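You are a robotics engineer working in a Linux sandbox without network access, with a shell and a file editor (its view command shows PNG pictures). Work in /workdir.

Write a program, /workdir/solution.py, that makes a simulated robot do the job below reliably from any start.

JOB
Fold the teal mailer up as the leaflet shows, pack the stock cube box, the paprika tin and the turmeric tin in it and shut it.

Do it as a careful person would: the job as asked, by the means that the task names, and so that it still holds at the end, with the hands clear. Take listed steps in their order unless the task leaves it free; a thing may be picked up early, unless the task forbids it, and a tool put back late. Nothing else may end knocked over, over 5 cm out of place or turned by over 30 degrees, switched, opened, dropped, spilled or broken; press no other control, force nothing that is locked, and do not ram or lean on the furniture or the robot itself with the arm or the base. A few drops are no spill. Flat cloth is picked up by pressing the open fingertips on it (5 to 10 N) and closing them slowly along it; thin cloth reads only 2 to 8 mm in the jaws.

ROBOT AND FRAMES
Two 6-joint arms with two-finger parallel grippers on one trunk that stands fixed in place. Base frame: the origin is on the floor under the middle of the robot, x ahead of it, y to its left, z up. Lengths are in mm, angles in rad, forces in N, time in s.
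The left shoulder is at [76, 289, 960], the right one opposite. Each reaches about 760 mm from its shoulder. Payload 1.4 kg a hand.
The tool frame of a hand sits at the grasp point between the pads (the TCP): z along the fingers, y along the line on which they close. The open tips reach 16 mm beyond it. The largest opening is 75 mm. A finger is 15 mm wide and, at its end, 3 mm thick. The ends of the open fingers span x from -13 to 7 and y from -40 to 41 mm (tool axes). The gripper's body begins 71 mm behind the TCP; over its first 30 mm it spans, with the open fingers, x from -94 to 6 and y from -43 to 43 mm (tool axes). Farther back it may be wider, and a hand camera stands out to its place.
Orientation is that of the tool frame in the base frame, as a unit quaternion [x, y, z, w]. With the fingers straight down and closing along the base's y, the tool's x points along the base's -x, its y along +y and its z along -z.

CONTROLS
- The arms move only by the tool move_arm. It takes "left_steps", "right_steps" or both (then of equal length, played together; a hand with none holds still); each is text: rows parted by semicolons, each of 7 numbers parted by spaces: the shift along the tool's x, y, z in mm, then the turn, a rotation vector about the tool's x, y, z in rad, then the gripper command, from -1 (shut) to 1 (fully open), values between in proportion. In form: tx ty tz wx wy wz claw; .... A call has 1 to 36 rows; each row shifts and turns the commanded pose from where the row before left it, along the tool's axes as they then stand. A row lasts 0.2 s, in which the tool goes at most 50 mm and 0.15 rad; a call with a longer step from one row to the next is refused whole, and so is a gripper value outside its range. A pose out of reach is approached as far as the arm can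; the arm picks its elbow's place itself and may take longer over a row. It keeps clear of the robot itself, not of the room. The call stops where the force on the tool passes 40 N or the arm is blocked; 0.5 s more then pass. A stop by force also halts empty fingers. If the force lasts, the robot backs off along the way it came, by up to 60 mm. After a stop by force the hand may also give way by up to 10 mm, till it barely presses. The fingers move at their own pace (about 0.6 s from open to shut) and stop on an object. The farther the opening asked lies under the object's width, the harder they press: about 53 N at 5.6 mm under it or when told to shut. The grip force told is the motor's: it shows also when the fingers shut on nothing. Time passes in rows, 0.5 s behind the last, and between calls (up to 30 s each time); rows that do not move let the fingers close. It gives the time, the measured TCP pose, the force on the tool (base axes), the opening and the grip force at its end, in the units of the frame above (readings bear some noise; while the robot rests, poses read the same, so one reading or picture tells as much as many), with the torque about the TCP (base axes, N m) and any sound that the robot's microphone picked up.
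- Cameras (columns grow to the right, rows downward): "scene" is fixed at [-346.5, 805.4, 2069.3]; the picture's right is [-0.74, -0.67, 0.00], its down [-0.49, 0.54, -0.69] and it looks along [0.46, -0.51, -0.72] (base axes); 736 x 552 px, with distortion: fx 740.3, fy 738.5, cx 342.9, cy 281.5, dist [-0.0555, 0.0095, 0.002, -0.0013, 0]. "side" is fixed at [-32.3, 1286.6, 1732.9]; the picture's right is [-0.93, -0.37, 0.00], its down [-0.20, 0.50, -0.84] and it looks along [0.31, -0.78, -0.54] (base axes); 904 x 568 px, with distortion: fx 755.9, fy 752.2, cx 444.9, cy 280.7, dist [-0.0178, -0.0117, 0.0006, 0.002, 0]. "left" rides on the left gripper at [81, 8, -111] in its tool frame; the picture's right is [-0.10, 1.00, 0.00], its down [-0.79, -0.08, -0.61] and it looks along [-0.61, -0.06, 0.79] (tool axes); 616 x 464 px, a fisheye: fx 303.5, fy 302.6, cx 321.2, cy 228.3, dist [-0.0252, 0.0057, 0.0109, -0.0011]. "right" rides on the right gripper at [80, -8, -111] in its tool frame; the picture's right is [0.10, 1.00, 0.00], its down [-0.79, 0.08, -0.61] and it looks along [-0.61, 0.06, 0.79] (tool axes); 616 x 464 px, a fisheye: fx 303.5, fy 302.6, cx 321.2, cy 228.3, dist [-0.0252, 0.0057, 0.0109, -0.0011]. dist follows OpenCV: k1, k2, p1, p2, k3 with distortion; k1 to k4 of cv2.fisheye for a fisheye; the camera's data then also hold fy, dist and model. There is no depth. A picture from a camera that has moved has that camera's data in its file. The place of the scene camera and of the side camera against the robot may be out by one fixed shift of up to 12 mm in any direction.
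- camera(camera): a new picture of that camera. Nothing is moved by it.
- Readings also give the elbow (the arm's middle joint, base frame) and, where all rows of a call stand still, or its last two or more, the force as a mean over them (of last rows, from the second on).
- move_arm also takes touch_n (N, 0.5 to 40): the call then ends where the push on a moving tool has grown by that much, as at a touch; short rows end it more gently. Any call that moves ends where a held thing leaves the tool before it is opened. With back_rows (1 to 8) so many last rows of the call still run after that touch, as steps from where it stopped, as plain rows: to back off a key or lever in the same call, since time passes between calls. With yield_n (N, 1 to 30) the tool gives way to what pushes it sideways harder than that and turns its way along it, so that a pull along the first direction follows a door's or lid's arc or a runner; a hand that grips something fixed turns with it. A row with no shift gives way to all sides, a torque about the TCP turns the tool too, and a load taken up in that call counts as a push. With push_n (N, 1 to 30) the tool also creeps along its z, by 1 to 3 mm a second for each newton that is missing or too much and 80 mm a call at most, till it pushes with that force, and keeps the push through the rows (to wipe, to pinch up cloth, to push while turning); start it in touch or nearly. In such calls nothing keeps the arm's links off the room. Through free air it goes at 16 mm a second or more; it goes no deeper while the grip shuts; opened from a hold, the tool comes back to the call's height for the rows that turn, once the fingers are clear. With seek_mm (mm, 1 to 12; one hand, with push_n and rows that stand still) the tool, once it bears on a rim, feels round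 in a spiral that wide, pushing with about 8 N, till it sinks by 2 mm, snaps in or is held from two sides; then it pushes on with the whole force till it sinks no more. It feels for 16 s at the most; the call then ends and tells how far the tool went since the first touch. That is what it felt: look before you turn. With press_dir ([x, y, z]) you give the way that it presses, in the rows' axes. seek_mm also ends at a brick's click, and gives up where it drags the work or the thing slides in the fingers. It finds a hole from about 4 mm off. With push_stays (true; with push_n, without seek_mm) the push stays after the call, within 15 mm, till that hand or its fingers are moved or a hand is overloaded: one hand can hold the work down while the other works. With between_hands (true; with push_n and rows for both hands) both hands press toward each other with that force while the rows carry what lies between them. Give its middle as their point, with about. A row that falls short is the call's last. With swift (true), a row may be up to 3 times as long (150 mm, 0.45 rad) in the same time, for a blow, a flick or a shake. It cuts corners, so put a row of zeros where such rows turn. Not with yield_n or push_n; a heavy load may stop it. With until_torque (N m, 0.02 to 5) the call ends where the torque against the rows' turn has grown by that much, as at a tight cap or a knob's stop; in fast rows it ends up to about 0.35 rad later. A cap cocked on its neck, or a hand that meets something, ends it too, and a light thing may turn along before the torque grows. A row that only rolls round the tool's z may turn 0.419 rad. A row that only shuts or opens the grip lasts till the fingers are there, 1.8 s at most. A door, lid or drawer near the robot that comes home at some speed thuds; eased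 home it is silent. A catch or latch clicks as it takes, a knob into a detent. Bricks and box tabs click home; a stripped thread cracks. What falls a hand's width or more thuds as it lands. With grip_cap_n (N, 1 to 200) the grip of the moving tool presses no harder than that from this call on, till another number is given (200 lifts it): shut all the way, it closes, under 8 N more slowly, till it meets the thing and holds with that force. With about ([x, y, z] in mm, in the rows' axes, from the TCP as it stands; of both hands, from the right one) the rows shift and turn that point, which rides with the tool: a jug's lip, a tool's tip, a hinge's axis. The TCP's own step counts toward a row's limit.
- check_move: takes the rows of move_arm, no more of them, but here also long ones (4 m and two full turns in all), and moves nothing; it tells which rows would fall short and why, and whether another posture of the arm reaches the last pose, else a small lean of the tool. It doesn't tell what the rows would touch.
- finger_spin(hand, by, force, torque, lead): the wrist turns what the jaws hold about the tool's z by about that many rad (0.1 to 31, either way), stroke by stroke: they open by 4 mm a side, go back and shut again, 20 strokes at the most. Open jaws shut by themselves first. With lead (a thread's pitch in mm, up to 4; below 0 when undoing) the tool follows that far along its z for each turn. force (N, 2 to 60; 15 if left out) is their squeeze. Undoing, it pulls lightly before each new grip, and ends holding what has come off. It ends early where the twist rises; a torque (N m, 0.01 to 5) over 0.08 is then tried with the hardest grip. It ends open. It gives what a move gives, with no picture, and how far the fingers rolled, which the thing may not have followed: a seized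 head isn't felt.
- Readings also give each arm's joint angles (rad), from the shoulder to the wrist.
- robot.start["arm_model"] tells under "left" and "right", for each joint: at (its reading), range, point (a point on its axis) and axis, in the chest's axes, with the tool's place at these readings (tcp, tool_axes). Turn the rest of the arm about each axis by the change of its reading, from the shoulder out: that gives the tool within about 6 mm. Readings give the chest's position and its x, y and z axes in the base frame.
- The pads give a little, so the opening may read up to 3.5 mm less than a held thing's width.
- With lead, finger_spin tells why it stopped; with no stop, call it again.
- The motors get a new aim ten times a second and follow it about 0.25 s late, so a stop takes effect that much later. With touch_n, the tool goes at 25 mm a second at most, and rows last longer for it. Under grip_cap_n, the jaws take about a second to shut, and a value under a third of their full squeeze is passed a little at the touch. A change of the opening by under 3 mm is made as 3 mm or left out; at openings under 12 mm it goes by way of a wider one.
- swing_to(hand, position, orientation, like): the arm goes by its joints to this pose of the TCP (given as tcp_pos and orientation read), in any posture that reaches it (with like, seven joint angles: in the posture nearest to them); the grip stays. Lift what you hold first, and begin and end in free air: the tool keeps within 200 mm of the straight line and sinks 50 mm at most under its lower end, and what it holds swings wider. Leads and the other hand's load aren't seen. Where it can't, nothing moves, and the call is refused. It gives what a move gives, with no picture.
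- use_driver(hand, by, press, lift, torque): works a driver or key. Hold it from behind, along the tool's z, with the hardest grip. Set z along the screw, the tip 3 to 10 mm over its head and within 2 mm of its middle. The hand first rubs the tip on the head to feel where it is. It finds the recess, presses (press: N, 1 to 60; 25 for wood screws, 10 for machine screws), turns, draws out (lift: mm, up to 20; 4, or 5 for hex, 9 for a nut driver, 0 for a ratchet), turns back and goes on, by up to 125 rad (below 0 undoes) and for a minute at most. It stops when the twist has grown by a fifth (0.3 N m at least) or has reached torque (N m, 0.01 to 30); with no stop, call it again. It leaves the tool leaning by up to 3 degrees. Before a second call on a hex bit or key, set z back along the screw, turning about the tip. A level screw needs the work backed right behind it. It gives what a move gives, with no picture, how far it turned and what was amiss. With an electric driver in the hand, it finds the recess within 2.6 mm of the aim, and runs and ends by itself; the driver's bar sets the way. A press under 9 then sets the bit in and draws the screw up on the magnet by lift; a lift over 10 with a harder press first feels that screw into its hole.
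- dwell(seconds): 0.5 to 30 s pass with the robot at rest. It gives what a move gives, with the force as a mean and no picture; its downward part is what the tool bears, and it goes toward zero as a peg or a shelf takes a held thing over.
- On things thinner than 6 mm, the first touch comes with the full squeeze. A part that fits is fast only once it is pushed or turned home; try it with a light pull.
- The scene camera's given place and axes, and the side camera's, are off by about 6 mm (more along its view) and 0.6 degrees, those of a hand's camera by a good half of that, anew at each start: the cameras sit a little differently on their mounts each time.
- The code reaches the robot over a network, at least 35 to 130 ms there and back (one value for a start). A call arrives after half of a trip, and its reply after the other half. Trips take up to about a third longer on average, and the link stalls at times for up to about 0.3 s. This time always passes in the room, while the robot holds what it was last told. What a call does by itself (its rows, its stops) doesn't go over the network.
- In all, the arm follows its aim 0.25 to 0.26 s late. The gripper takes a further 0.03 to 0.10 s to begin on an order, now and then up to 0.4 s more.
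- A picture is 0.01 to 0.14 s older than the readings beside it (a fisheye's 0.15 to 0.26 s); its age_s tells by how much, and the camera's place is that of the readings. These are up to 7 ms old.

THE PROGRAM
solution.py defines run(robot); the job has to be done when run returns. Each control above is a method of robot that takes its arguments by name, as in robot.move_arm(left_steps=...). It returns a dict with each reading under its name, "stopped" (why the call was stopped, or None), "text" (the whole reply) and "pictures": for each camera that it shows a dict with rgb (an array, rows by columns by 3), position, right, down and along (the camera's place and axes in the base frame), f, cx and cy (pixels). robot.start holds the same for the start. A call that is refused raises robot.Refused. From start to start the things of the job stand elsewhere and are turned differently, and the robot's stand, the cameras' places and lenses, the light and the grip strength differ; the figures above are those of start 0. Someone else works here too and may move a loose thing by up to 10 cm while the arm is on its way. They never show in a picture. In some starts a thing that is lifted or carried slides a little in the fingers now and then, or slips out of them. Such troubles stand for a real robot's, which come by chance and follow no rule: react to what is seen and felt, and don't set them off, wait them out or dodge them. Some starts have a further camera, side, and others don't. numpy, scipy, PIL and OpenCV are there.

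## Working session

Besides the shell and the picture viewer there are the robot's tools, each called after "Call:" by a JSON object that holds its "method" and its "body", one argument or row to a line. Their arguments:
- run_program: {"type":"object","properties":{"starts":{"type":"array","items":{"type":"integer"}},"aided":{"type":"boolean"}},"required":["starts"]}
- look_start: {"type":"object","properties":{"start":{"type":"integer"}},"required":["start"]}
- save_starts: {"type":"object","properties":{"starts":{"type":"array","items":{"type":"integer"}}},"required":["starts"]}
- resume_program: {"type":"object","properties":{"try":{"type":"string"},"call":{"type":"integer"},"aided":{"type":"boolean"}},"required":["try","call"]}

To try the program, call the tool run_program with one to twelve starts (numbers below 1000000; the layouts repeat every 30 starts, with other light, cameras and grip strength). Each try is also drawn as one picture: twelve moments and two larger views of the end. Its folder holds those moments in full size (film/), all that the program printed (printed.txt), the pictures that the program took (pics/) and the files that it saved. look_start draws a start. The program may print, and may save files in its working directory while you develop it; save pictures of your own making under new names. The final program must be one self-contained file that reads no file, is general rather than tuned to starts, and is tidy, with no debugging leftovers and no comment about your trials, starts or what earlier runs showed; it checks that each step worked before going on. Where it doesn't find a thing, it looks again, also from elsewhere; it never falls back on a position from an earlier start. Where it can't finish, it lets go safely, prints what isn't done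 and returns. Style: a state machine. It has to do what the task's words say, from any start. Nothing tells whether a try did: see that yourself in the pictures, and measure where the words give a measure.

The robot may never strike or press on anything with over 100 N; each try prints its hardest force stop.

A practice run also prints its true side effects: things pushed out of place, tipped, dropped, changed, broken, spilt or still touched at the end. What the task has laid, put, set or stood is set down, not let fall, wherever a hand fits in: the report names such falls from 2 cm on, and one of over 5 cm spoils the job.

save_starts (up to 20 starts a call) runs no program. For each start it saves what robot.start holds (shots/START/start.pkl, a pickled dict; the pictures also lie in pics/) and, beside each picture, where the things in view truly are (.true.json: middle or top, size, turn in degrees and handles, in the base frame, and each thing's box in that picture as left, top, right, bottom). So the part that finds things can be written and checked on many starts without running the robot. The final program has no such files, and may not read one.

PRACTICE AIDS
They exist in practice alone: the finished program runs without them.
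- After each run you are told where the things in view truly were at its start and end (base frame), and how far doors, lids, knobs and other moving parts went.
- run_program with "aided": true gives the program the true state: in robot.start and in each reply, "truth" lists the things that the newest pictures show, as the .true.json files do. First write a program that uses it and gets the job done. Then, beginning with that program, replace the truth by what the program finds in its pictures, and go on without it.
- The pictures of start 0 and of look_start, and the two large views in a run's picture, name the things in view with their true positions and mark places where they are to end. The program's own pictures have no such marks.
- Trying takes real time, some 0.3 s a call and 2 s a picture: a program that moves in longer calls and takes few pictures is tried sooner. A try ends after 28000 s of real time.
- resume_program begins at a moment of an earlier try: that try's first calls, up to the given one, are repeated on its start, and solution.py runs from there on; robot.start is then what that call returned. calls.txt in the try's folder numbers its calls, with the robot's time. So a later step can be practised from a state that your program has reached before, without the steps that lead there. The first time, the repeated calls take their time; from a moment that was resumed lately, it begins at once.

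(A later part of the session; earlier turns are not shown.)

```bash
cd /workdir; cat src/g_*.py
```

```text
# ---------------------------------------------------------------- working with the hands

UP = vec(0, 0, 1)
LEVEL = vec(1, 1, 0)
HOLDING = 14.0
GRIP = 25.0
EASY, WORTH_MOVING, TIGHTEST = 5.0, 4.0, -7.0


class Misplaced(Exception):
    """The mailer lies badly for a step. The argument is a better place."""


def attitude(mailer, heading, back, left):
    """A hand that points down, is turned by a heading and then leans to the mailer's back and left."""
    return mailer.frame[:3, :3] @ turn(np.radians([-left, back, 0])) @ rz(heading) @ DOWN


def touching(R, point, towards, width=0.0, finger=0):
    """The pose in which the shut tips, or the tip of one finger (+1 or -1), bear on a point from a direction."""
    corners = FINGERTIP + (0, width / 2, 0)
    corners = (corners * (1, finger, 1) if finger else np.vstack([corners, corners * (1, -1, 1)])) @ R.T
    middle = corners.mean(0)
    return pose(R, point - middle - towards * ((corners - middle) @ towards).max())


def beneath(T, mailer, name):
    """The pose of a shut hand, lowered away from a panel till the panel's edge just lies on the fingers."""
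    points = carry(mailer.fold(name), COVERS[name] - (0, 0, 1.5))
    for _ in range(12):
        gap = gap_to_points(T, 0.0, points, 0.0)
        if gap > -0.3:
            break
        T = shifted(T, 1.1 * gap * mailer.inward(name))
    return T


def edgewise(lean, facing):
    """A hand that points along a panel's -u, turned in the panel's plane, with a finger on either face."""
    return rz(lean) @ np.array([[0, 0, -1], [-facing, 0, 0], [0, facing, 0]])


def astride(mailer, name, r, along, lean, tilt, facing, gap, push=(0, 0, 0)):
    """The step that has one fingertip on a folding panel, r from its crease, and the other a gap behind its parent."""
    parent, hinge, _ = PANELS[name]
    F, point = mailer.fold(parent) @ hinge, carry(mailer.fold(name) @ hinge, (r, along, -1.5))
    R = F[:3, :3] @ ry(lean) @ edgewise(0, facing) @ ry(-tilt)
    width = np.clip(((point - F[:3, 3]) @ F[:3, 2] + 1.5 + gap) / cosd(lean), 0, 75)
    return Step(touching(R, point, mailer.inward(name), width, facing), push, width, facing * width / 2)


def lowest(T, width):
    """The height of the lowest corner of the fingertips."""
    corners = FINGERTIP + (0, width / 2, 0)
    return carry(T, np.vstack([corners, corners * (1, -1, 1)]))[:, 2].min()


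def shifted(T, by):
    return pose(p=by) @ T


def about(T, axis, degrees):
    """The turn about an axis through the origin of a pose."""
    return pose(turn(np.radians(degrees) * axis), T[:3, 3]) @ pose(p=-T[:3, 3])


def drawn_back(T, mm):
    return T @ pose(p=(0, 0, -mm))


def holder(hand, heading, back, out, spread=(35, 15, 15)):
    """Free values for the attitude of a hand that holds something down."""
    s = SIDE[hand]
    return dict(zip(('hold heading', 'hold back', 'hold left'), zip((s * heading, back, s * out), spread)))


def holding(m, p, u, v, w=3.0):
    """Steps that bring the shut tips down on a spot: above it, just over it, and pressing."""
    T = touching(attitude(m, p['hold heading'], p['hold back'], p['hold left']), m.spot('floor', u, v, w), -UP)
    return [Step(shifted(drawn_back(T, 50), 8 * UP), width=0.0), Step(shifted(T, 4 * UP), width=0.0, speed=70),
            Step(T, -HOLDING * UP, width=0.0, speed=25)]


def by_flap(hand, facing, p, mailers):
    """Steps of a hand that takes the flap: clear of it, holding it in each pose of the mailer, and clear again."""
    grip = pose(edgewise(SIDE[hand] * p['grip lean'], facing), (261, SIDE[hand] * p['grip v'], 1.5))
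    poses = [m.fold('flap') @ grip for m in mailers]
    return [Step(T, width=width) for T, width in zip([drawn_back(poses[0], 55), *poses, drawn_back(poses[-1], 55)],
                                                     [56.0, 56.0] + [0.0] * (len(poses) - 2) + [56.0, 56.0])]


class Script:
    """The path of a working hand by phases, each a list of (mailer, step), and the steps of the hand that holds."""

    def __init__(self, hand, hold, inward, bearing, outward, alone=(), finish=()):
        self.hand, self.hold, self.alone, self.finish = hand, hold, alone, finish
        self.inward, self.bearing, self.outward = inward, bearing, outward

    def __iter__(self):
        path = [*self.inward, *self.bearing, *self.finish, *self.outward]
        for k, (m, step) in enumerate(path):
            yield m, {self.hand: step, **({OTHER[self.hand]: self.hold[2 * (0 < k < len(path) - 1)]} if self.hold else {})}
        for m, step in self.alone:
            yield m, {self.hand: step}


class Hands:
    """Planned moves of the two hands round the mailer."""

    def __init__(self, body):
        self.body, self.room, self.mailer = body, Room(body), None
        self.go, self.may_move = body.move, True

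    def follow(self, hand, vias, width):
        self.go({hand: [Step(T, width=width) for T in vias + vias[-1:]]}, speed=170, spin=0.6, by_joints=True, grip_cap_n=GRIP)

    def travel(self, hand, goal, width):
        vias = self.room.route(hand, goal, width, self.mailer)
        self.follow(hand, vias, width)
        return vias

    def rest(self, hand):
        s = SIDE[hand]
        place = vec(290, s * max(s * self.mailer.place[1] + 270, 230), 950)
        return self.travel(hand, pose(rz(-45 * s) @ ry(-5) @ DOWN, place), 0.0)

    def in_way(self, hand, steps):
        """How near the other arm stands to where these steps take a hand."""
        return gap_between(self.room.ordered(hand, steps), self.room.standing(OTHER[hand])[1]).min()

    def arrive(self, goals):
        """Take hands to their steps, first the one whose place is free."""
        order = sorted(goals, key=lambda hand: -min(self.in_way(hand, [goals[hand]]), 40))
        if self.in_way(order[0], [goals[order[0]]]) < 14:
            self.rest(OTHER[order[0]])
        for hand in order:
            try:
                self.travel(hand, goals[hand].T, goals[hand].width)
            except Blocked:
                self.rest(OTHER[hand])
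                self.travel(hand, goals[hand].T, goals[hand].width)
                if hand != order[0]:
                    self.travel(order[0], goals[order[0]].T, goals[order[0]].width)

    def make_room(self, hand, steps):
        if self.in_way(hand, steps) < 25:
            self.rest(OTHER[hand])

    def back_off(self):
        """Let go of whatever card the fingers hold, and draw both hands back along their fingers."""
        for hand in sorted(SIDE, key=lambda hand: -self.body[hand].push[2]):
            arm = self.body[hand]
            arm.rebase()
            T, width = arm.now, min(75.0, arm.width + 20) * (arm.width > 1.2)
            if gap_to_points(T, arm.width, np.vstack([self.mailer.cloud, T[:3, 3] * LEVEL + TABLE * UP]), 0.0) < 22:
                for out, up in ((70, 15), (45, 5), (0, 45), (20, 0)):
                    try:
                        self.go({hand: [Step(T, width=width)] * 3 + [Step(shifted(drawn_back(T, out), up * UP))]}, speed=60)
                        break
                    except Trouble:
                        T = arm.now

    def plan(self, ways, home=None):
        """The best of several ways, each a builder of moments with its free values. Near home the step is easiest."""
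        m = self.mailer

        def search(placing, first=None):
            found = []
            for build, free in ways:
                def made(p):
                    return build(m.moved([p[key] for key in placing]) if placing else m, p)
                cost, margin, p = self.room.best(made, {**free, **placing}, first)
                found.append((cost, margin, p, made(p)))
                if cost < EASY:
                    break
            return min(found, key=lambda way: way[0])
        cost, margin, p, moments = search({})
        self.moments = list(moments)
        self.note(f'plan {cost:.1f} m{margin:.1f} ' + ' '.join(f'{v:.0f}' for v in p.values()))
        if home is not None and self.may_move and cost > EASY + WORTH_MOVING:
            placing = dict(zip(('x', 'y', 'yaw'), zip(home, (60, 120, 30))))
            there = search(placing)
            if there[0] > 2 * EASY:
                there = min(there, search(placing, dict(zip(placing, m.place))), key=lambda way: way[0])
            self.note(f'plan there {there[0]:.1f} m{there[1]:.1f} ' + ' '.join(f'{v:.0f}' for v in there[2].values()))
            if 1.2 * there[0] + WORTH_MOVING < cost:
                raise Misplaced(vec(*(there[2][key] for key in placing)))
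        if margin < TIGHTEST:
            raise Trouble('there is no room for the hands')
        return moments

    def confirm(self, hands):
        pass

    def take(self, hand, T):
        self.go({hand: [Step(T), *[Step(T, width=w) for w in (40, 25, 12, 0, 0, 0)]]}, speed=70)
        self.note(f'took w{self.body[hand].width:.1f}')
        if not 1.0 < self.body[hand].width < 6:
            raise Trouble('the fingers did not shut on the card')

    def release(self, hand, at, above):
        self.go({hand: [Step(at), Step(at), *[Step(at, width=w) for w in (15, 40, 56, 56)], Step(above, speed=90)]}, speed=30, spin=0.2)

    def carry_to(self, place):
        """Take the mailer by its flap to another place, or as far towards it as one hand can."""
        m, grip = self.mailer, {'grip lean': (25, 25), 'grip v': (15, 22)}

        def way(hand, facing, goal):
            def build(m, p):
                stops = [m, *(m.moved(m.place + t * (goal - m.place), 8) for t in (0, 0.33, 0.67, 1)), m.moved(goal)]
                return [(stop, {hand: step}) for stop, step in zip(stops[:1] + stops + stops[-1:], by_flap(hand, facing, p, stops))]
            return build, grip
        hands = sorted(SIDE, key=lambda hand: -SIDE[hand] * (m.place[1] + place[1]))
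        moments = self.plan_towards(place, lambda goal: [way(hand, facing * SIDE[hand], goal) for facing in (1, -1) for hand in hands])
        hand, steps = next(iter(moments[0][1])), [step for _, steps in moments for step in steps.values()]
        self.make_room(hand, steps)
        self.arrive({hand: steps[0]})
        self.confirm([hand])
        self.take(hand, steps[1].T)
        self.go({hand: steps[2:-2]}, speed=60, spin=0.25)
        self.note('carried')
        self.release(hand, steps[-2].T, steps[-1].T)
        self.mailer = Mailer(moments[-1][0].place, m.angles)

    def plan_towards(self, place, ways):
        for share in (1, 0.6, 0.3):
            try:
                moments = self.plan(ways(self.mailer.place + share * (place - self.mailer.place)))
            except Trouble:
                continue
            if self.room.margins(moments).min() > -2 or share < 0.5:
                return moments
        raise Trouble('the mailer cannot be moved')

    def fold(self, script, finish):
        """One hand holds the mailer; the other goes in, bears on the card, dwells and comes out.
        For a last stretch that the bearing hand does alone, the holding hand steps out of the card's way."""
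        hand, other, down, alone, outward = script.hand, OTHER[script.hand], script.hold, script.alone, script.outward
        inward, bearing = script.inward, script.bearing
        self.arrive({other: down[0], hand: inward[0][1]})
        self.confirm([hand, other])
        self.go({other: down[1:]})
        table = self.enter(hand, [step for _, step in inward[1:]])
        slid, reached = self.bear(hand, [step.changed(table) for _, step in inward[-1:] + bearing], down[2])
        down, alone = [step.changed(slid) for step in down], [step.changed(slid) for _, step in alone]
        if reached < len(bearing) - 1.5:
            way_in = (inward[:1] + bearing)[int(reached)::-1]
            alone, outward = [], [(m, Step(step.T, width=step.width)) for m, step in way_in]
            finish = 0.5
        if alone:
            self.mailer = Mailer(self.mailer.place + slid, bearing[-1][0].angles)
            self.go({hand: alone[0]})
            self.go({other: down[1::-1]})
            self.note('let go')
            vias = self.rest(other)
            self.bear(hand, alone)
        if callable(finish):
            slid = finish(hand, down[2]) - bearing[-1][1].tip()
        else:
            self.body.dwell(finish)
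        self.note('held')
        if alone:
            self.bear(hand, [step.changed(force=-0.7 * step.push[:3]) for step in alone[::-1]])
            self.follow(other, vias[-2::-1] + [down[0].T], 0.0)
            self.go({other: down[1:]})
            self.note('back')
        self.go({hand: [step.changed(slid) for _, step in outward], other: down[2]}, speed=70)
        self.go({other: down[1::-1]})
        self.mailer = Mailer(outward[-1][0].place + slid * LEVEL, outward[-1][0].angles)

    def fold_alone(self, script, seconds):
        """One hand goes in, bears on the card, dwells and comes out; the mailer's own footing takes the load."""
        hand = script.hand
        self.make_room(hand, [steps[hand] for _, steps in script])
        self.arrive({hand: script.inward[0][1]})
        self.confirm([hand])
        self.go({hand: [step for _, step in script.inward[1:]]}, speed=60)
        self.bear(hand, [step for _, step in script.inward[-1:] + script.bearing])
        self.body.dwell(seconds)
        self.note('held')
        self.go({hand: [step for _, step in script.outward]}, speed=60)
        self.mailer = Mailer(self.mailer.place, script.outward[-1][0].angles)

    def bear(self, hand, steps, hold=None):
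        """Follow steps against the card's spring, pushing harder where the hand lags. Gives how far the mailer slid and the hand got."""
        arm, holder, last = self.body[hand], self.body[OTHER[hand]], len(steps) - 1
        pin, slid, extra, done, way, weight = hold and hold.tip(holder.now), np.zeros(3), np.zeros(3), 0.0, np.zeros(3), 0.0
        for _ in range(last + 6):
            aim = min(done + 1, last)
            k = min(int(aim - 1e-6), last - 1)
            stride = steps[k + 1].tip() - steps[k].tip()
            length = max(np.linalg.norm(stride), 1.0)
            extra, way = turn(np.cross(way, stride / length)) @ extra, stride / length
            step = steps[k].towards(steps[k + 1], aim - k).changed(slid, extra)
            weight = np.clip(weight + 0.6 * (holder.force[2] - HOLDING - 1), -5, 8)
            counter = capped(-0.4 * step.push[:3] * LEVEL - 0.15 * slid, 0.25 * HOLDING) + weight * UP
            self.go({hand: step, OTHER[hand]: hold.changed(force=counter)} if hold else {hand: step}, speed=60)
            moved = (hold.tip(holder.now) - pin) * LEVEL if hold else slid
            lag, slid = step.tip() - step.tip(arm.now) + moved - slid, moved
            self.note(f'{aim:.1f} lag{np.round(self.mailer.frame[:3, :3].T @ lag)} P{np.round(self.mailer.frame[:3, :3].T @ step.push[:3])} H{holder.force[2]:.0f} s{np.linalg.norm(slid):.0f}' + (f' w{arm.width:.0f}/{step.width:.0f}' if 0 < step.width < 75 else ''))
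            done = aim - np.clip((lag @ way - 4) / length, 0, 0.8)
            extra = capped(0.85 * extra + 0.13 * lag, 7.0)
            if aim == last and lag @ way < 3:
                break
        return slid, done

    def enter(self, hand, steps):
        """Go in. A step that dips under the table's top feels its height; the steps after it skim over that."""
        arm, table, trim = self.body[hand], None, 0.0
        for step in steps:
            depth = TABLE - lowest(step.T, step.width)
            self.go({hand: step.changed(((table or 0.0) + trim) * UP)}, speed=50)
            height = lowest(arm.now, step.width) - TABLE
            if table is not None:
                self.note(f'enter h{height - table:.1f} table {table:.1f} off{np.round(self.mailer.frame[:3, :3].T @ (step.tip(arm.now) - step.tip()))} F{arm.force[2]:.0f}')
            if depth > 1:
                table = height
            elif table is not None:
                trim = np.clip(trim - 0.7 * (height - table + depth), -2, 2)
        return (table or 0.0) * UP

    def note(self, tag):
        pass
```

```bash
cd /workdir; cat src/h_*.py
```

```text
# ---------------------------------------------------------------- the folds

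def springs_to(angle):
    """Where a crease comes to rest after it has been held at an angle."""
    return max(0.0, 0.62 * angle - 6)


def resists(mailer, name, length, start):
    """Torque in N mm with which a crease of some length, at rest at a start angle, pushes back."""
    return length * np.clip(0.06 * (mailer.angles[name] - start), 0.0, 1.6)


def mirrored(place, hand):
    return vec(place[0], SIDE[hand] * place[1], SIDE[hand] * place[2])


class Folds(Hands):

    def drag_to(self, place, press=5):
        """Slide the flat mailer to another place with the shut tips of both hands on its floor."""
        m, arms = self.mailer, self.body.arms

        def ways(goal):
            def build(m, p):
                stops = [m.moved(m.place + t * (goal - m.place)) for t in (0, 0.25, 0.5, 0.75, 1)]
                return [(stop, {hand: Step(touching(attitude(stops[2], s * p[hand + ' heading'], p[hand + ' back'], s * p[hand + ' out']),
                                                    stop.spot('floor', p[hand + ' u'], s * p[hand + ' v'], 3.0), -UP), -press * UP, 0.0)
                                for hand, s in SIDE.items()}) for stop in stops]
            return [(build, {f'{hand} {name}': value for hand in SIDE for name, value in
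                             (('heading', (-60, 35)), ('back', (-8, 15)), ('out', (20, 15)), ('u', (-5, 15)), ('v', (66, 8)))})]
        moments = self.plan_towards(place, ways)
        path = [steps for _, steps in moments]
        self.arrive({hand: Step(shifted(drawn_back(step.T, 40), 8 * UP), width=0.0) for hand, step in path[0].items()})
        self.confirm(SIDE)
        self.go({hand: [Step(shifted(step.T, 4 * UP), speed=70), Step(step.T, step.push[:3], speed=25)] for hand, step in path[0].items()})
        start = {hand: path[0][hand].tip(arms[hand].now) for hand in SIDE}
        pull = {hand: 0.4 * press * capped(path[-1][hand].tip() - path[0][hand].tip(), 10) / 10 for hand in SIDE}
        for steps in path[1:] + path[-1:] * 2:
            self.go({hand: steps[hand].changed(force=pull[hand]) for hand in SIDE}, speed=45)
            lag = {hand: (steps[hand].tip() - path[0][hand].tip() + start[hand] - steps[hand].tip(arms[hand].now)) * LEVEL for hand in SIDE}
            self.note(f'lag {lag["left"][:2]} {lag["right"][:2]}')
            pull = {hand: capped(pull[hand] + 0.12 * lag[hand], press) for hand in SIDE}
        ends = {hand: shifted(path[-1][hand].T, -lag[hand]) for hand in SIDE}
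        self.go({hand: [Step(T, -press * UP), Step(shifted(T, 5 * UP)), Step(shifted(drawn_back(T, 40), 8 * UP))] for hand, T in ends.items()})
        self.mailer = Mailer(moments[-1][0].place, m.angles)

    def pinch_wing(self, hand='left', top=44, press=18):
        """Kink a flat wing up: one fingertip pins the lid behind the crease, the other pad lifts the wing's edge."""
        name, s, length, wide = f'{hand} wing', SIDE[hand], 49, 68.0

        def way(facing):
            def build(m, p):
                out = m.way(0, s, 0)

                def placed(behind, angle, gap=0.0):
                    dx = length * cosd(angle) + 1.5 * sind(angle) + behind + gap
                    dy = length * sind(angle) - 1.5 * cosd(angle) - 1.5 - (angle == 0)
                    width, lifted = np.hypot(dx, dy), angle > 0
                    y, z = facing * (out * dx + UP * dy) / width, (out * dy - UP * dx) / width
                    R = np.c_[np.cross(y, z), y, z] @ ry(-p['tilt'])
                    corner = vec(np.clip(0.5 + p['tilt'], -5, 6), -facing * (width / 2 + 3 * lifted), 16)
                    T = pose(R, m.spot('floor', 187, s * 87, 3.0) - (behind + 3 * lifted) * out - R @ corner)
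                    return m.bent({name: angle}, (name,)), Step(T, -press * UP, width - 3 * (gap == 0), -facing * width * (0.5 if lifted else 0.05))
                (flat, seat), room = placed(wide - length - 5.5, 0, 5.5), wide - length - 10
                path = [(flat, Step(shifted(seat.T, 40 * UP), width=wide)), (flat, seat), placed(room, 0)]
                path += [placed(room * (1 - top * t / 50), top * t) for t in (0.25, 0.5, 0.75, 1)] + [placed(room * (1 - top / 50), 0.45 * top)]
                return [(bent, {hand: step}) for bent, step in path]
            return build, {'tilt': (10, 14)}
        above, seat, pinch, *lift, lower = steps = [steps[hand] for _, steps in self.plan([way(s), way(-s)], mirrored(FLAT_HOME, hand))]
        self.make_room(hand, steps)
        self.arrive({hand: above})
        self.confirm([hand])
        seat.speed, lower = 15, lower.changed(force=6 * UP)
        for step in lift + [lower]:
            step.width = length - 12
        self.go({hand: [Step(shifted(seat.T, 4 * UP), width=wide), seat]}, speed=60)
        self.go({hand: [pinch] * 4}, grip_cap_n=15)
        self.note(f'shut w{self.body[hand].width:.1f}')
        self.go({hand: lift}, spin=0.4, grip_cap_n=10)
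        self.note(f'lifted w{self.body[hand].width:.1f}')
        if self.body[hand].width > length - 9:
            self.body.dwell(4)
        self.go({hand: lower}, spin=0.5)
        loose = Step(lower.T, lower.push[:3], min(75.0, self.body[hand].width + 3), lower.push[3])
        self.go({hand: [loose, loose, Step(shifted(lower.T, 6 * UP), speed=100), Step(shifted(lower.T, 40 * UP), width=75.0)]}, grip_cap_n=GRIP)
        self.mailer = Mailer(self.mailer.place, {**self.mailer.angles, name: 0.55 * top - 6})

    def raise_back(self, hand='left', top=160):
        """Slide the fingers under the kinked wing and the lid, lift the back wall and bend it far over."""
        s, wing, start = SIDE[hand], f'{hand} wing', self.mailer.angles['back']
        soft = (wing, f'{hand} back ear')

        def build(m, p):
            def lying(lean, skew):
                return m.frame[:3, :3] @ rz(-s * skew) @ rx(-s * lean) @ rz(s * p['roll']) @ DOWN
            low, flat, last = lying(p['low lean'], p['skew']), lying(p['lean'], p['skew']), lying(p['end lean'], p['end skew'])
            inward, bearing, alone = [], [], []
            for v, w, speed in ((175, 45, None), (148, 7, None), (148, -3, 12), (146, 2, 20), (135, 2, 25), (124, 2, 25)):
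                T = touching(low, carry(m.frame, (174, s * v, w)), -UP)
                inward.append((m.bent({}, soft), Step(T, width=0.0, speed=speed)))
            for v, push in ((104, 2), (86, 3.5)):
                T = touching(low, carry(m.frame, (174, s * v, 2.5)), -UP)
                bearing.append((m.bent({'back': 0}, soft + ('lid', 'flap')), Step(T, m.way(0, -push * s, 0), 0.0)))
            for angle, r, v in ((10, 114, 82), (24, 112, 80), (39, 108, 78), (55, 102, 74), (71, 92, 68),
                                (86, 78, 66), (102, 66, 66), (115, 57, 66), (126, 52, 66)):
                bent = m.bent({'back': angle, wing: 30, 'lid': 0.1 * max(0, r - 58)}, soft + ('lid',) * (r > 58))
                name = 'lid' if r > 58 else 'back'
                R = between(low, flat, angle / 20) if angle < 80 else between(flat, last, (angle - 80) / 50)
                T = touching(R, bent.spot(name, 59 + r, s * v), bent.inward(name))
                push = resists(bent, 'back', 190, -6) / r * bent.inward('back') + m.way(0, -2 * s * (angle < 75), 0)
                bearing.append((bent, Step(T, push, 0.0)))
            for angle in np.linspace(127, top, 4):
                bent = m.bent({'back': angle, wing: 30, 'lid': 0}, soft)
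                T = touching(last, bent.spot('back', 59 + 51, s * 66), bent.inward('back'))
                alone.append((bent, Step(T, m.way(-1, 0, np.interp(angle, (127, 140, top), (-7, -11, -16))), 0.0)))
            if start > 18:
                bearing = [(bent, step) for bent, step in bearing if bent.angles['back'] > start - 8]
                near = shifted(bearing[0][1].T, -np.interp(start, (20, 50), (12, 24)) * bearing[0][0].inward('back'))
                inward = [(m, Step(T, width=0.0)) for T in (drawn_back(near, 100), near)]
            rest = m.bent({'back': springs_to(top), wing: 20}, soft)
            outward = [(bent, Step(step.T, 0.3 * step.push[:3], 0.0)) for bent, step in bearing[-2::-1]
                       if bent.angles['back'] > rest.angles['back']]
            clear = touching(flat, rest.spot('back', 59 + 80, s * 70, -14), rest.inward('back'))
            outward += [(rest, Step(clear, width=0.0)), (rest, Step(drawn_back(clear, 100), width=0.0))]
            return Script(hand, holding(m, p, p['hold u'], s * (66 - p['apart'])), inward, bearing, outward, alone)
        free = {'low lean': (54, 3), 'lean': (70, 2), 'skew': (-16, 4), 'roll': (-2, 4), 'end lean': (48, 8), 'end skew': (14, 8),
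                'hold u': (4, 5), 'apart': (25, 12), **holder(OTHER[hand], -96, -47, 13, (12, 5, 10))}
        self.fold(self.plan([(build, free)], mirrored(FLAT_HOME, hand)), 8)

    def kink(self, name, top):
        """Give a flat wall a set: one hand pins it to the table, the other tips the mailer up by its flap."""
        rest, front = springs_to(top), name == 'front'

        def way(hand, facing):
            s, other = SIDE[hand], OTHER[hand]

            def build(m, p):
                clear, _, pin = holding(m, p, *((-75, s * p['along']) if front else (-p['along'], s * 120)))
                tipped = [m.tipped(name, angle) for angle in (*np.linspace(0, top, 4), (top + rest) / 2, rest)]
                level = m.bent({name: rest}, (name,))
                return [(stop, {hand: step, other: grip}) for stop, step, grip in
                        zip([m, *tipped, level, level], [clear] + [pin] * 6 + [clear] * 2, by_flap(other, facing, p, tipped + [level]))]
            free = ({'along': (70, 15), **holder(hand, -30, -20, 50, (40, 12, 8)), 'grip lean': (43, 25), 'grip v': (28, 22)} if front else
                    {'along': (12, 10), **holder(hand, 0, -24, 46, (30, 12, 8)), 'grip lean': (80, 20), 'grip v': (50, 15)})
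            return build, free
        hands = ('left', 'right') if front else (name.split()[0],)
        home = FRONT_HOME if front else mirrored(KINK_HOME, hands[0])
        moments = self.plan([way(hand, facing * SIDE[hand]) for facing in (1, -1) for hand in hands], home)
        hand, other = moments[0][1]
        clear, pin = moments[0][1][hand], moments[1][1][hand]
        near, (above, *held, down, away) = Step(shifted(pin.T, 4 * UP), speed=70), [steps[other].T for _, steps in moments]
        self.arrive(moments[0][1])
        self.confirm([hand, other])
        self.take(other, held[0])
        self.go({hand: [near, pin]})
        self.go({other: held[1:4], hand: pin}, speed=80, spin=0.35)
        self.note(f'tipped F{self.body[hand].force}')
        self.body.dwell(5)
        self.go({other: held[4:], hand: pin}, speed=80, spin=0.35)
        self.go({hand: [near, clear]})
        self.note('free')
        self.go({other: down}, speed=80, spin=0.35)
        self.release(other, down, away)
        self.mailer = Mailer(self.mailer.place, moments[-1][0].angles)

    def press_front(self, top=158):
        """Get the fingers under the front wall and bend it far over, so that it stays upright."""
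        start = self.mailer.angles['front']

        def way(hand):
            s = SIDE[hand]

            def build(m, p):
                first = attitude(m, p['heading'], p['back'], p['left'])
                last = attitude(m, p['heading'], p['end back'], p['end left'])

                def placed(angle, off=0.0):
                    bent = m.bent({'front': angle}, ('front',) * bool(angle < 70))
                    reach, normal = np.interp(angle, (35, 70, 110, 158), (39, 47, 48, 50)), bent.inward('front')
                    T = touching(between(first, last, (angle - 55) / 60), bent.spot('front', -59 - reach, p['v']), normal)
                    T = shifted(beneath(T, bent, 'front') if angle < 70 else T, -off * normal)
                    push = resists(bent, 'front', 190, start - 5) / 48
                    push = np.interp(angle, (125, 140, 155), (push, 11, 17)) * unit(normal - np.interp(angle, (100, 135), (0, 0.4)) * UP)
                    return bent, Step(shifted(T, max(0, TABLE + 4 - lowest(T, 0.0)) * UP), (off == 0) * push, 0.0)
                bent, near = placed(start, 12)
                ahead = np.interp(start, (30, 60), (22, 0))
                inward = [(bent, Step(shifted(near.T, m.way(*by)), width=0.0)) for by in ((-15 - ahead, 0, 35), (-6 - ahead, 0, 2), (-6, 0, 0))]
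                bearing = [placed(angle) for angle in np.linspace(start, top, int((top - start) / 15) + 2)]
                rest = springs_to(top)
                outward = [(bent, step.changed(force=-0.7 * step.push[:3])) for bent, step in bearing[-2::-1] if bent.angles['front'] > rest]
                bent, clear = placed(rest, 14)
                outward += [(bent, clear), (bent, Step(shifted(clear.T, m.way(-12, 10 * s, 40)), width=0.0))]
                return Script(hand, holding(m, p, p['hold u'], p['v'] - s * p['apart']), inward, bearing, outward)
            return build, {'heading': (-70 * s, 25), 'back': (-47, 4), 'left': (25 * s, 12), 'end back': (-35, 10), 'end left': (42 * s, 10),
                           'v': (0, 20), 'hold u': (14, 4), 'apart': (30, 12), **holder(OTHER[hand], -88, -5, 46, (15, 8, 8))}
        self.fold(self.plan([way('left'), way('right')], FRONT_HOME), 8)

    def turn_ear(self, hand, end, top=145):
        name, s, e = f'{hand} {end} ear', SIDE[hand], 1 if end == 'back' else -1
        start = self.mailer.angles[name]

        def build(m, p):
            def lying(lean, skew):
                return m.frame[:3, :3] @ rz(-s * e * skew) @ rx(-s * lean) @ rz(s * p['roll']) @ DOWN
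            first, last = lying(p['lean'], p['skew']), lying(p['end lean'], p['end skew'])

            def placed(angle, off=0.0):
                bent = m.bent({name: angle}, (name,))
                point = bent.spot(name, e * (59 + np.interp(angle, (80, top), (p['height'], 14))), s * (95 + 42), -off)
                T = touching(between(first, last, angle / top), point, bent.inward(name))
                return bent, Step(T, (off == 0) * resists(bent, name, 55, start - 10) / 42 * bent.inward(name), 0.0)
            bearing = [placed(angle) for angle in np.linspace(start, top, int((top - start) / 20) + 2)]
            near = placed(start, 12)[1]
            inward = [(m, Step(drawn_back(near.T, 60), width=0.0)), (m, near)]
            outward = [placed(angle, 3) for angle in np.linspace(top - 10, springs_to(top), 3)] + [placed(springs_to(top), 15)]
            outward.append((outward[-1][0], Step(drawn_back(outward[-1][1].T, 60), width=0.0)))
            return Script(hand, holding(m, p, p['hold u'], -s * p['apart']), inward, bearing, outward)
        free = {'lean': (48, 12), 'skew': (15 - 11 * e, 15), 'roll': (20, 25), 'end lean': (48 + 7 * e, 15), 'end skew': (-12 - 19 * e, 20),
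                'height': (24, 3), 'hold u': (0, 10), 'apart': (35, 15), **holder(OTHER[hand], -70, -11, 22)}
        self.fold(self.plan([(build, free)], mirrored(EAR_HOME, hand)), 6)

    def roll_side(self, hand):
        """Lift a side over its ears, roll its inner wall down with one finger while the other backs it, and snap it home."""
        s, angles = SIDE[hand], self.mailer.angles
        outer, top, inner = (f'{hand} {part}' for part in ('outer', 'top', 'inner'))
        soft = (outer, top, inner, f'{hand} front ear', f'{hand} back ear')
        first, kink = min(angles[outer] + 2, 80), angles[top] + angles[inner]

        def build(m, p):
            def shaped(up, over):
                strip = np.clip(over - 22, 0.3 * over, 79)
                return m.bent({outer: up, top: strip, inner: over - strip}, soft)

            def lying(lean, tilt):
                return m.frame[:3, :3] @ rx(-s * lean) @ ry(tilt) @ DOWN
            low, u, bearing = lying(p['lean'], p['low tilt']), p['u'], []
            for up in np.linspace(first, 88, int((88 - first) / 15) + 2):
                bent = shaped(up, kink + np.interp(up, (first, first + 15, first + 75), (0, 6, 18)))
                R = between(lying(40, p['tilt']), low, np.interp(up, (40, 88), (1, 0)))
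                T = touching(R, bent.spot(inner, u, s * (163.2 + 38)), bent.inward(inner))
                bearing.append((bent, Step(beneath(T, bent, inner), min(2.5, 1 + (up - first) / 15) * bent.inward(inner), 0.0)))
            T = shifted(bearing[0][1].T, -8 * m.inward(inner))
            T = shifted(T, max(0, TABLE + 5 - lowest(T, 0.0)) * UP)
            inward = [(m.bent({}, soft), Step(shifted(T, m.way(0, s * v, w)), width=0.0)) for v, w in ((45, 40), (30, 0), (0, 0))]
            for over, lean, r, gap in ((25, 38, 38, 12), (44, 35, 38, 10), (62, 30, 38, 8), (80, 22, 36, 6), (98, 15, 34, 4), (116, 8, 34, 3),
                                       (134, 3, 36, 2), (150, 0, 38, 1), (166, 0, 38, 0), (180, 0, 38, 0)):
                bent, R = shaped(90, over), lying(lean, p['tilt'])
                point = bent.spot(inner, u, s * (163.2 + r))
                width = min(75, (99.7 + gap - (point - m.frame[:3, 3]) @ m.way(0, s, 0)) / cosd(lean))
                T = touching(R, point, bent.inward(inner), width, -s)
                down = np.interp(over, (50, 110, 150, 170), (2, 4, 2, 0))
                if over > kink + 12:
                    bearing.append((bent, Step(T, m.way(0, -2.5 * s * (over < 100), -down), width, -s * width / 2)))
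            done = shaped(90, 180)
            T = pose(R, done.spot('floor', u, s * 95, 23)) @ pose(p=-TIP)
            if kink > 150:
                inward, bearing = [(done, Step(drawn_back(T, mm), width=50.0)) for mm in (60, 0)], []
            snapped = about(T @ pose(p=TIP - (0, 0, 26)), m.way(s, 0, 0), 22) @ T
            outward = [(done, Step(T, width=26.0))] * 3 + [(done, Step(drawn_back(T, 70), width=26.0))]
            return Script(hand, holding(m, p, p['hold u'], -s * p['apart']), inward, bearing + [(done, Step(T, width=0.0))], outward,
                          finish=[(done, Step(snapped, width=10.0))])
        free = {'lean': (48, 6), 'low tilt': (-8, 15), 'tilt': (-22, 10), 'u': (0, 6), 'hold u': (0, 10), 'apart': (35, 15),
                **holder(OTHER[hand], -60, -13, 28)}
        script, clicks = self.plan([(build, free)], mirrored(ROLL_HOME, hand)), self.body.clicks + 2
        self.fold(script, lambda hand, hold: self.snap(hand, hold, clicks))
        return self.body.clicks >= clicks

    def snap(self, hand, hold, clicks):
        """Squeeze the rolled wall and rock its top inward till its tabs have clicked home. Gives where the fingertips held it."""
        arm, axis = self.body[hand], self.mailer.way(SIDE[hand], 0, 0)
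        for _ in range(3):
            T = arm.now
            self.go({hand: [Step(T, width=0.0)] * 3, OTHER[hand]: hold})
            self.note(f'squeezed w{arm.width:.1f}')
            if arm.width < 12:
                break
        for angle in (7, 13, 19, 25):
            if self.body.clicks < clicks:
                rocked = about(T @ pose(p=TIP - (0, 0, 26)), axis, angle) @ T
                self.go({hand: [Step(rocked, -(4 + angle / 4) * UP)] * 2, OTHER[hand]: hold})
                self.note(f'rocked {angle} w{arm.width:.1f}')
        return carry(T, TIP)

    def twist(self, hands, name, top, lid=0.0):
        """Take a wing or the flap between the fingers and turn it about its crease, while the lid leans by some angle."""
        start, upright = self.mailer.angles[name], self.mailer.angles['lid']
        rest = start + np.sign(top - start) * springs_to(abs(top - start))
        back = upright + np.sign(lid) * springs_to(abs(lid))

        def way(hand, facing):
            s = SIDE[hand]

            def build(m, p):
                grip = pose(edgewise(s * p['lean'], facing), (265, s * p['along'], 1.5) if name == 'flap' else (p['along'], s * 118, 1.5))

                def placed(angle, leaning, width=0.0, away=0.0):
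                    bent = m.bent({name: angle, 'lid': leaning}, (name,))
                    return bent, Step(drawn_back(bent.fold(name) @ grip, away), width=width)
                inward = [placed(start, upright, 45.0, 50)] + [placed(start, upright, width) for width in (45.0, 15.0, 0.0)]
                bearing = [placed(start + (top - start) * t, upright + lid * t) for t in np.linspace(0, 1, int(abs(top - start) / 22) + 2)]
                outward = [placed((top + rest) / 2, (upright + lid + back) / 2), placed(rest, back), placed(rest, back, 15.0),
                           placed(rest, back, 30.0), placed(rest, back, 30.0, 50)]
                return Script(hand, holding(m, p, p['hold u'], -s * p['apart']), inward, bearing, outward)
            free = ({'lean': (42, 10), 'along': (70, 4), 'apart': (22, 12), **holder(OTHER[hand], 0, -31, 2)} if name == 'flap' else
                    {'lean': (45, 20), 'along': (190, 5), 'apart': (40, 12), **holder(OTHER[hand], -60, -13, 20)})
            return build, {**free, 'hold u': (-3, 10)}
        self.fold(self.plan([way(hand, facing * SIDE[hand]) for facing in (1, -1) for hand in hands], mirrored(LID_HOME, hands[0])), 5)

    def crimp_wing(self, hand):
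        """One finger sweeps a wing over; then both press it flat against the lid."""
        name, s = f'{hand} wing', SIDE[hand]
        start, lid = self.mailer.angles[name], self.mailer.angles['lid']

        def build(m, p):
            def placed(angle, push=1, free=0.0):
                bent = m.bent({name: angle, 'lid': lid + np.interp(angle - start, (0, 20, 90), (0, 4, 2))}, (name, 'lid'))
                normal, lean = bent.inward(name), np.interp(angle, (60, 150), (p['lean'], 0))
                r, gap = np.interp(angle, (30, 80, 130), (41, 38, 34)), np.interp(angle, (0, 60, 100, 130), (25, 12, 5, 0))
                force = push * resists(bent, name, 103, start - 8) / 38 * (normal + bent.inward('lid') * max(0, -cosd(angle)))
                return bent, astride(bent, name, r, s * p['along'], lean, p['tilt'], s, gap + 2 * free, force).changed(-free * normal)
            bearing = [placed(angle) for angle in np.linspace(start, 170, int((170 - start) / 20) + 2)]
            (bent, flat), near, (rest, clear) = bearing[-1], placed(start, 0, 10)[1], placed(103, 0, 10)
            inward = [(m, Step(drawn_back(near.T, 55), width=near.width)), (m.bent({}, (name,)), near)]
            outward = [placed(140, 0, 2), (rest, clear), (rest, Step(drawn_back(clear.T, 55), width=clear.width))]
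            return Script(hand, holding(m, p, p['hold u'], -s * p['apart']), inward, bearing + [(bent, Step(flat.T, width=0.0))], outward)
        free = {'tilt': (47, 8), 'along': (-172, 3), 'lean': (10, 6), 'hold u': (-4, 10), 'apart': (35, 12), **holder(OTHER[hand], 0, -33, 3)}
        self.fold(self.plan([(build, free)], mirrored(WING_HOME, hand)), 8)

    def tucking(self, hand):
        """One hand stands behind the box. The other, astride lid and flap, steers the flap in behind the front wall."""
        s, lid, flap = SIDE[hand], self.mailer.angles['lid'], self.mailer.angles['flap']

        def build(m, p):
            path = []
            for angle, fold, r, gap, press in ((lid, flap, 36, 14, 0), (lid + 5, flap + 10, 36, 6, 0), (lid + 12, 100, 34, 3, 0),
                                               (26, 112, 32, 1, 0), (40, 115, 31, 1, 2), (52, 115, 30, 1, 4.5),
                                               (61, 115, 29, 1, 5.5), (66, 115, 28, 0, 5.5), (71, 113, 26, 0, 5)):
                if len(path) < 3 or angle > lid + 15 or angle > 70:
                    bent = m.bent({'lid': angle, 'flap': fold}, ('flap', 'lid'))
                    push = press * bent.inward('flap') + min(1, (angle - lid) / 12) * (2.5 * bent.inward('lid') - UP)
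                    path.append((bent, astride(bent, 'flap', r, s * p['along'], max(14, angle - 12), p['tilt'], -s, gap, push)))
            near = path[0][1].changed(-8 * m.inward('flap'))
            inward = [(m, Step(drawn_back(near.T, 50), width=near.width)), (m, near)]
            last, rest = path[-1][1], m.bent({'lid': 74, 'flap': 99}, ('flap', 'lid'))
            T = shifted(last.T, m.way(-8, 0, 0))
            loose = [Step(T, -3 * UP, last.width + 16)] * 2 + [Step(drawn_back(T, mm), width=last.width + 16) for mm in (10, 60)]
            return Script(hand, holding(m, p, 68, s * p['along'], 0.0), inward, path, [(rest, step) for step in loose])
        return build, {'tilt': (47, 12), 'along': (-20, 12), **holder(OTHER[hand], -16, 15, 44)}

    def tuck(self):
        self.fold(self.plan([self.tucking(hand) for hand in SIDE], PACK_HOME), 0.5)

    def press_lid(self):
        start = min(self.mailer.angles['lid'], 85)

        def way(hand):
            def build(m, p):
                R = attitude(m, SIDE[hand] * p['heading'], p['back'], SIDE[hand] * p['out'])

                def placed(angle, push=0.0, off=0.0):
                    bent = m.bent({'lid': angle, 'flap': 180 - angle}, ('lid', 'flap'))
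                    return bent, Step(touching(R, bent.spot('lid', 117 + 88, 0, -off), bent.inward('lid')), -push * UP, 0.0)
                bearing = [placed(start + (90 - start) * t, push) for t, push in ((0, 2), (0.35, 5), (0.7, 7), (1, 9), (1, 14))]
                return Script(hand, None, [placed(start, 0, 45), placed(start, 0, 8)], bearing, [placed(90, 0, 5), placed(90, 0, 60)])
            return build, {'heading': (-40, 30), 'back': (-5, 10), 'out': (10, 10)}
        self.fold_alone(self.plan([way(hand) for hand in SIDE]), 10)


FLAT_HOME, FRONT_HOME, EAR_HOME = vec(375, 95, 0), vec(460, 0, 0), vec(430, 0, 0)
KINK_HOME, ROLL_HOME = vec(430, 0, 0), vec(430, 0, 0)
LID_HOME, WING_HOME, PACK_HOME = vec(400, 0, 0), vec(390, 0, 0), vec(400, 30, 0)
```

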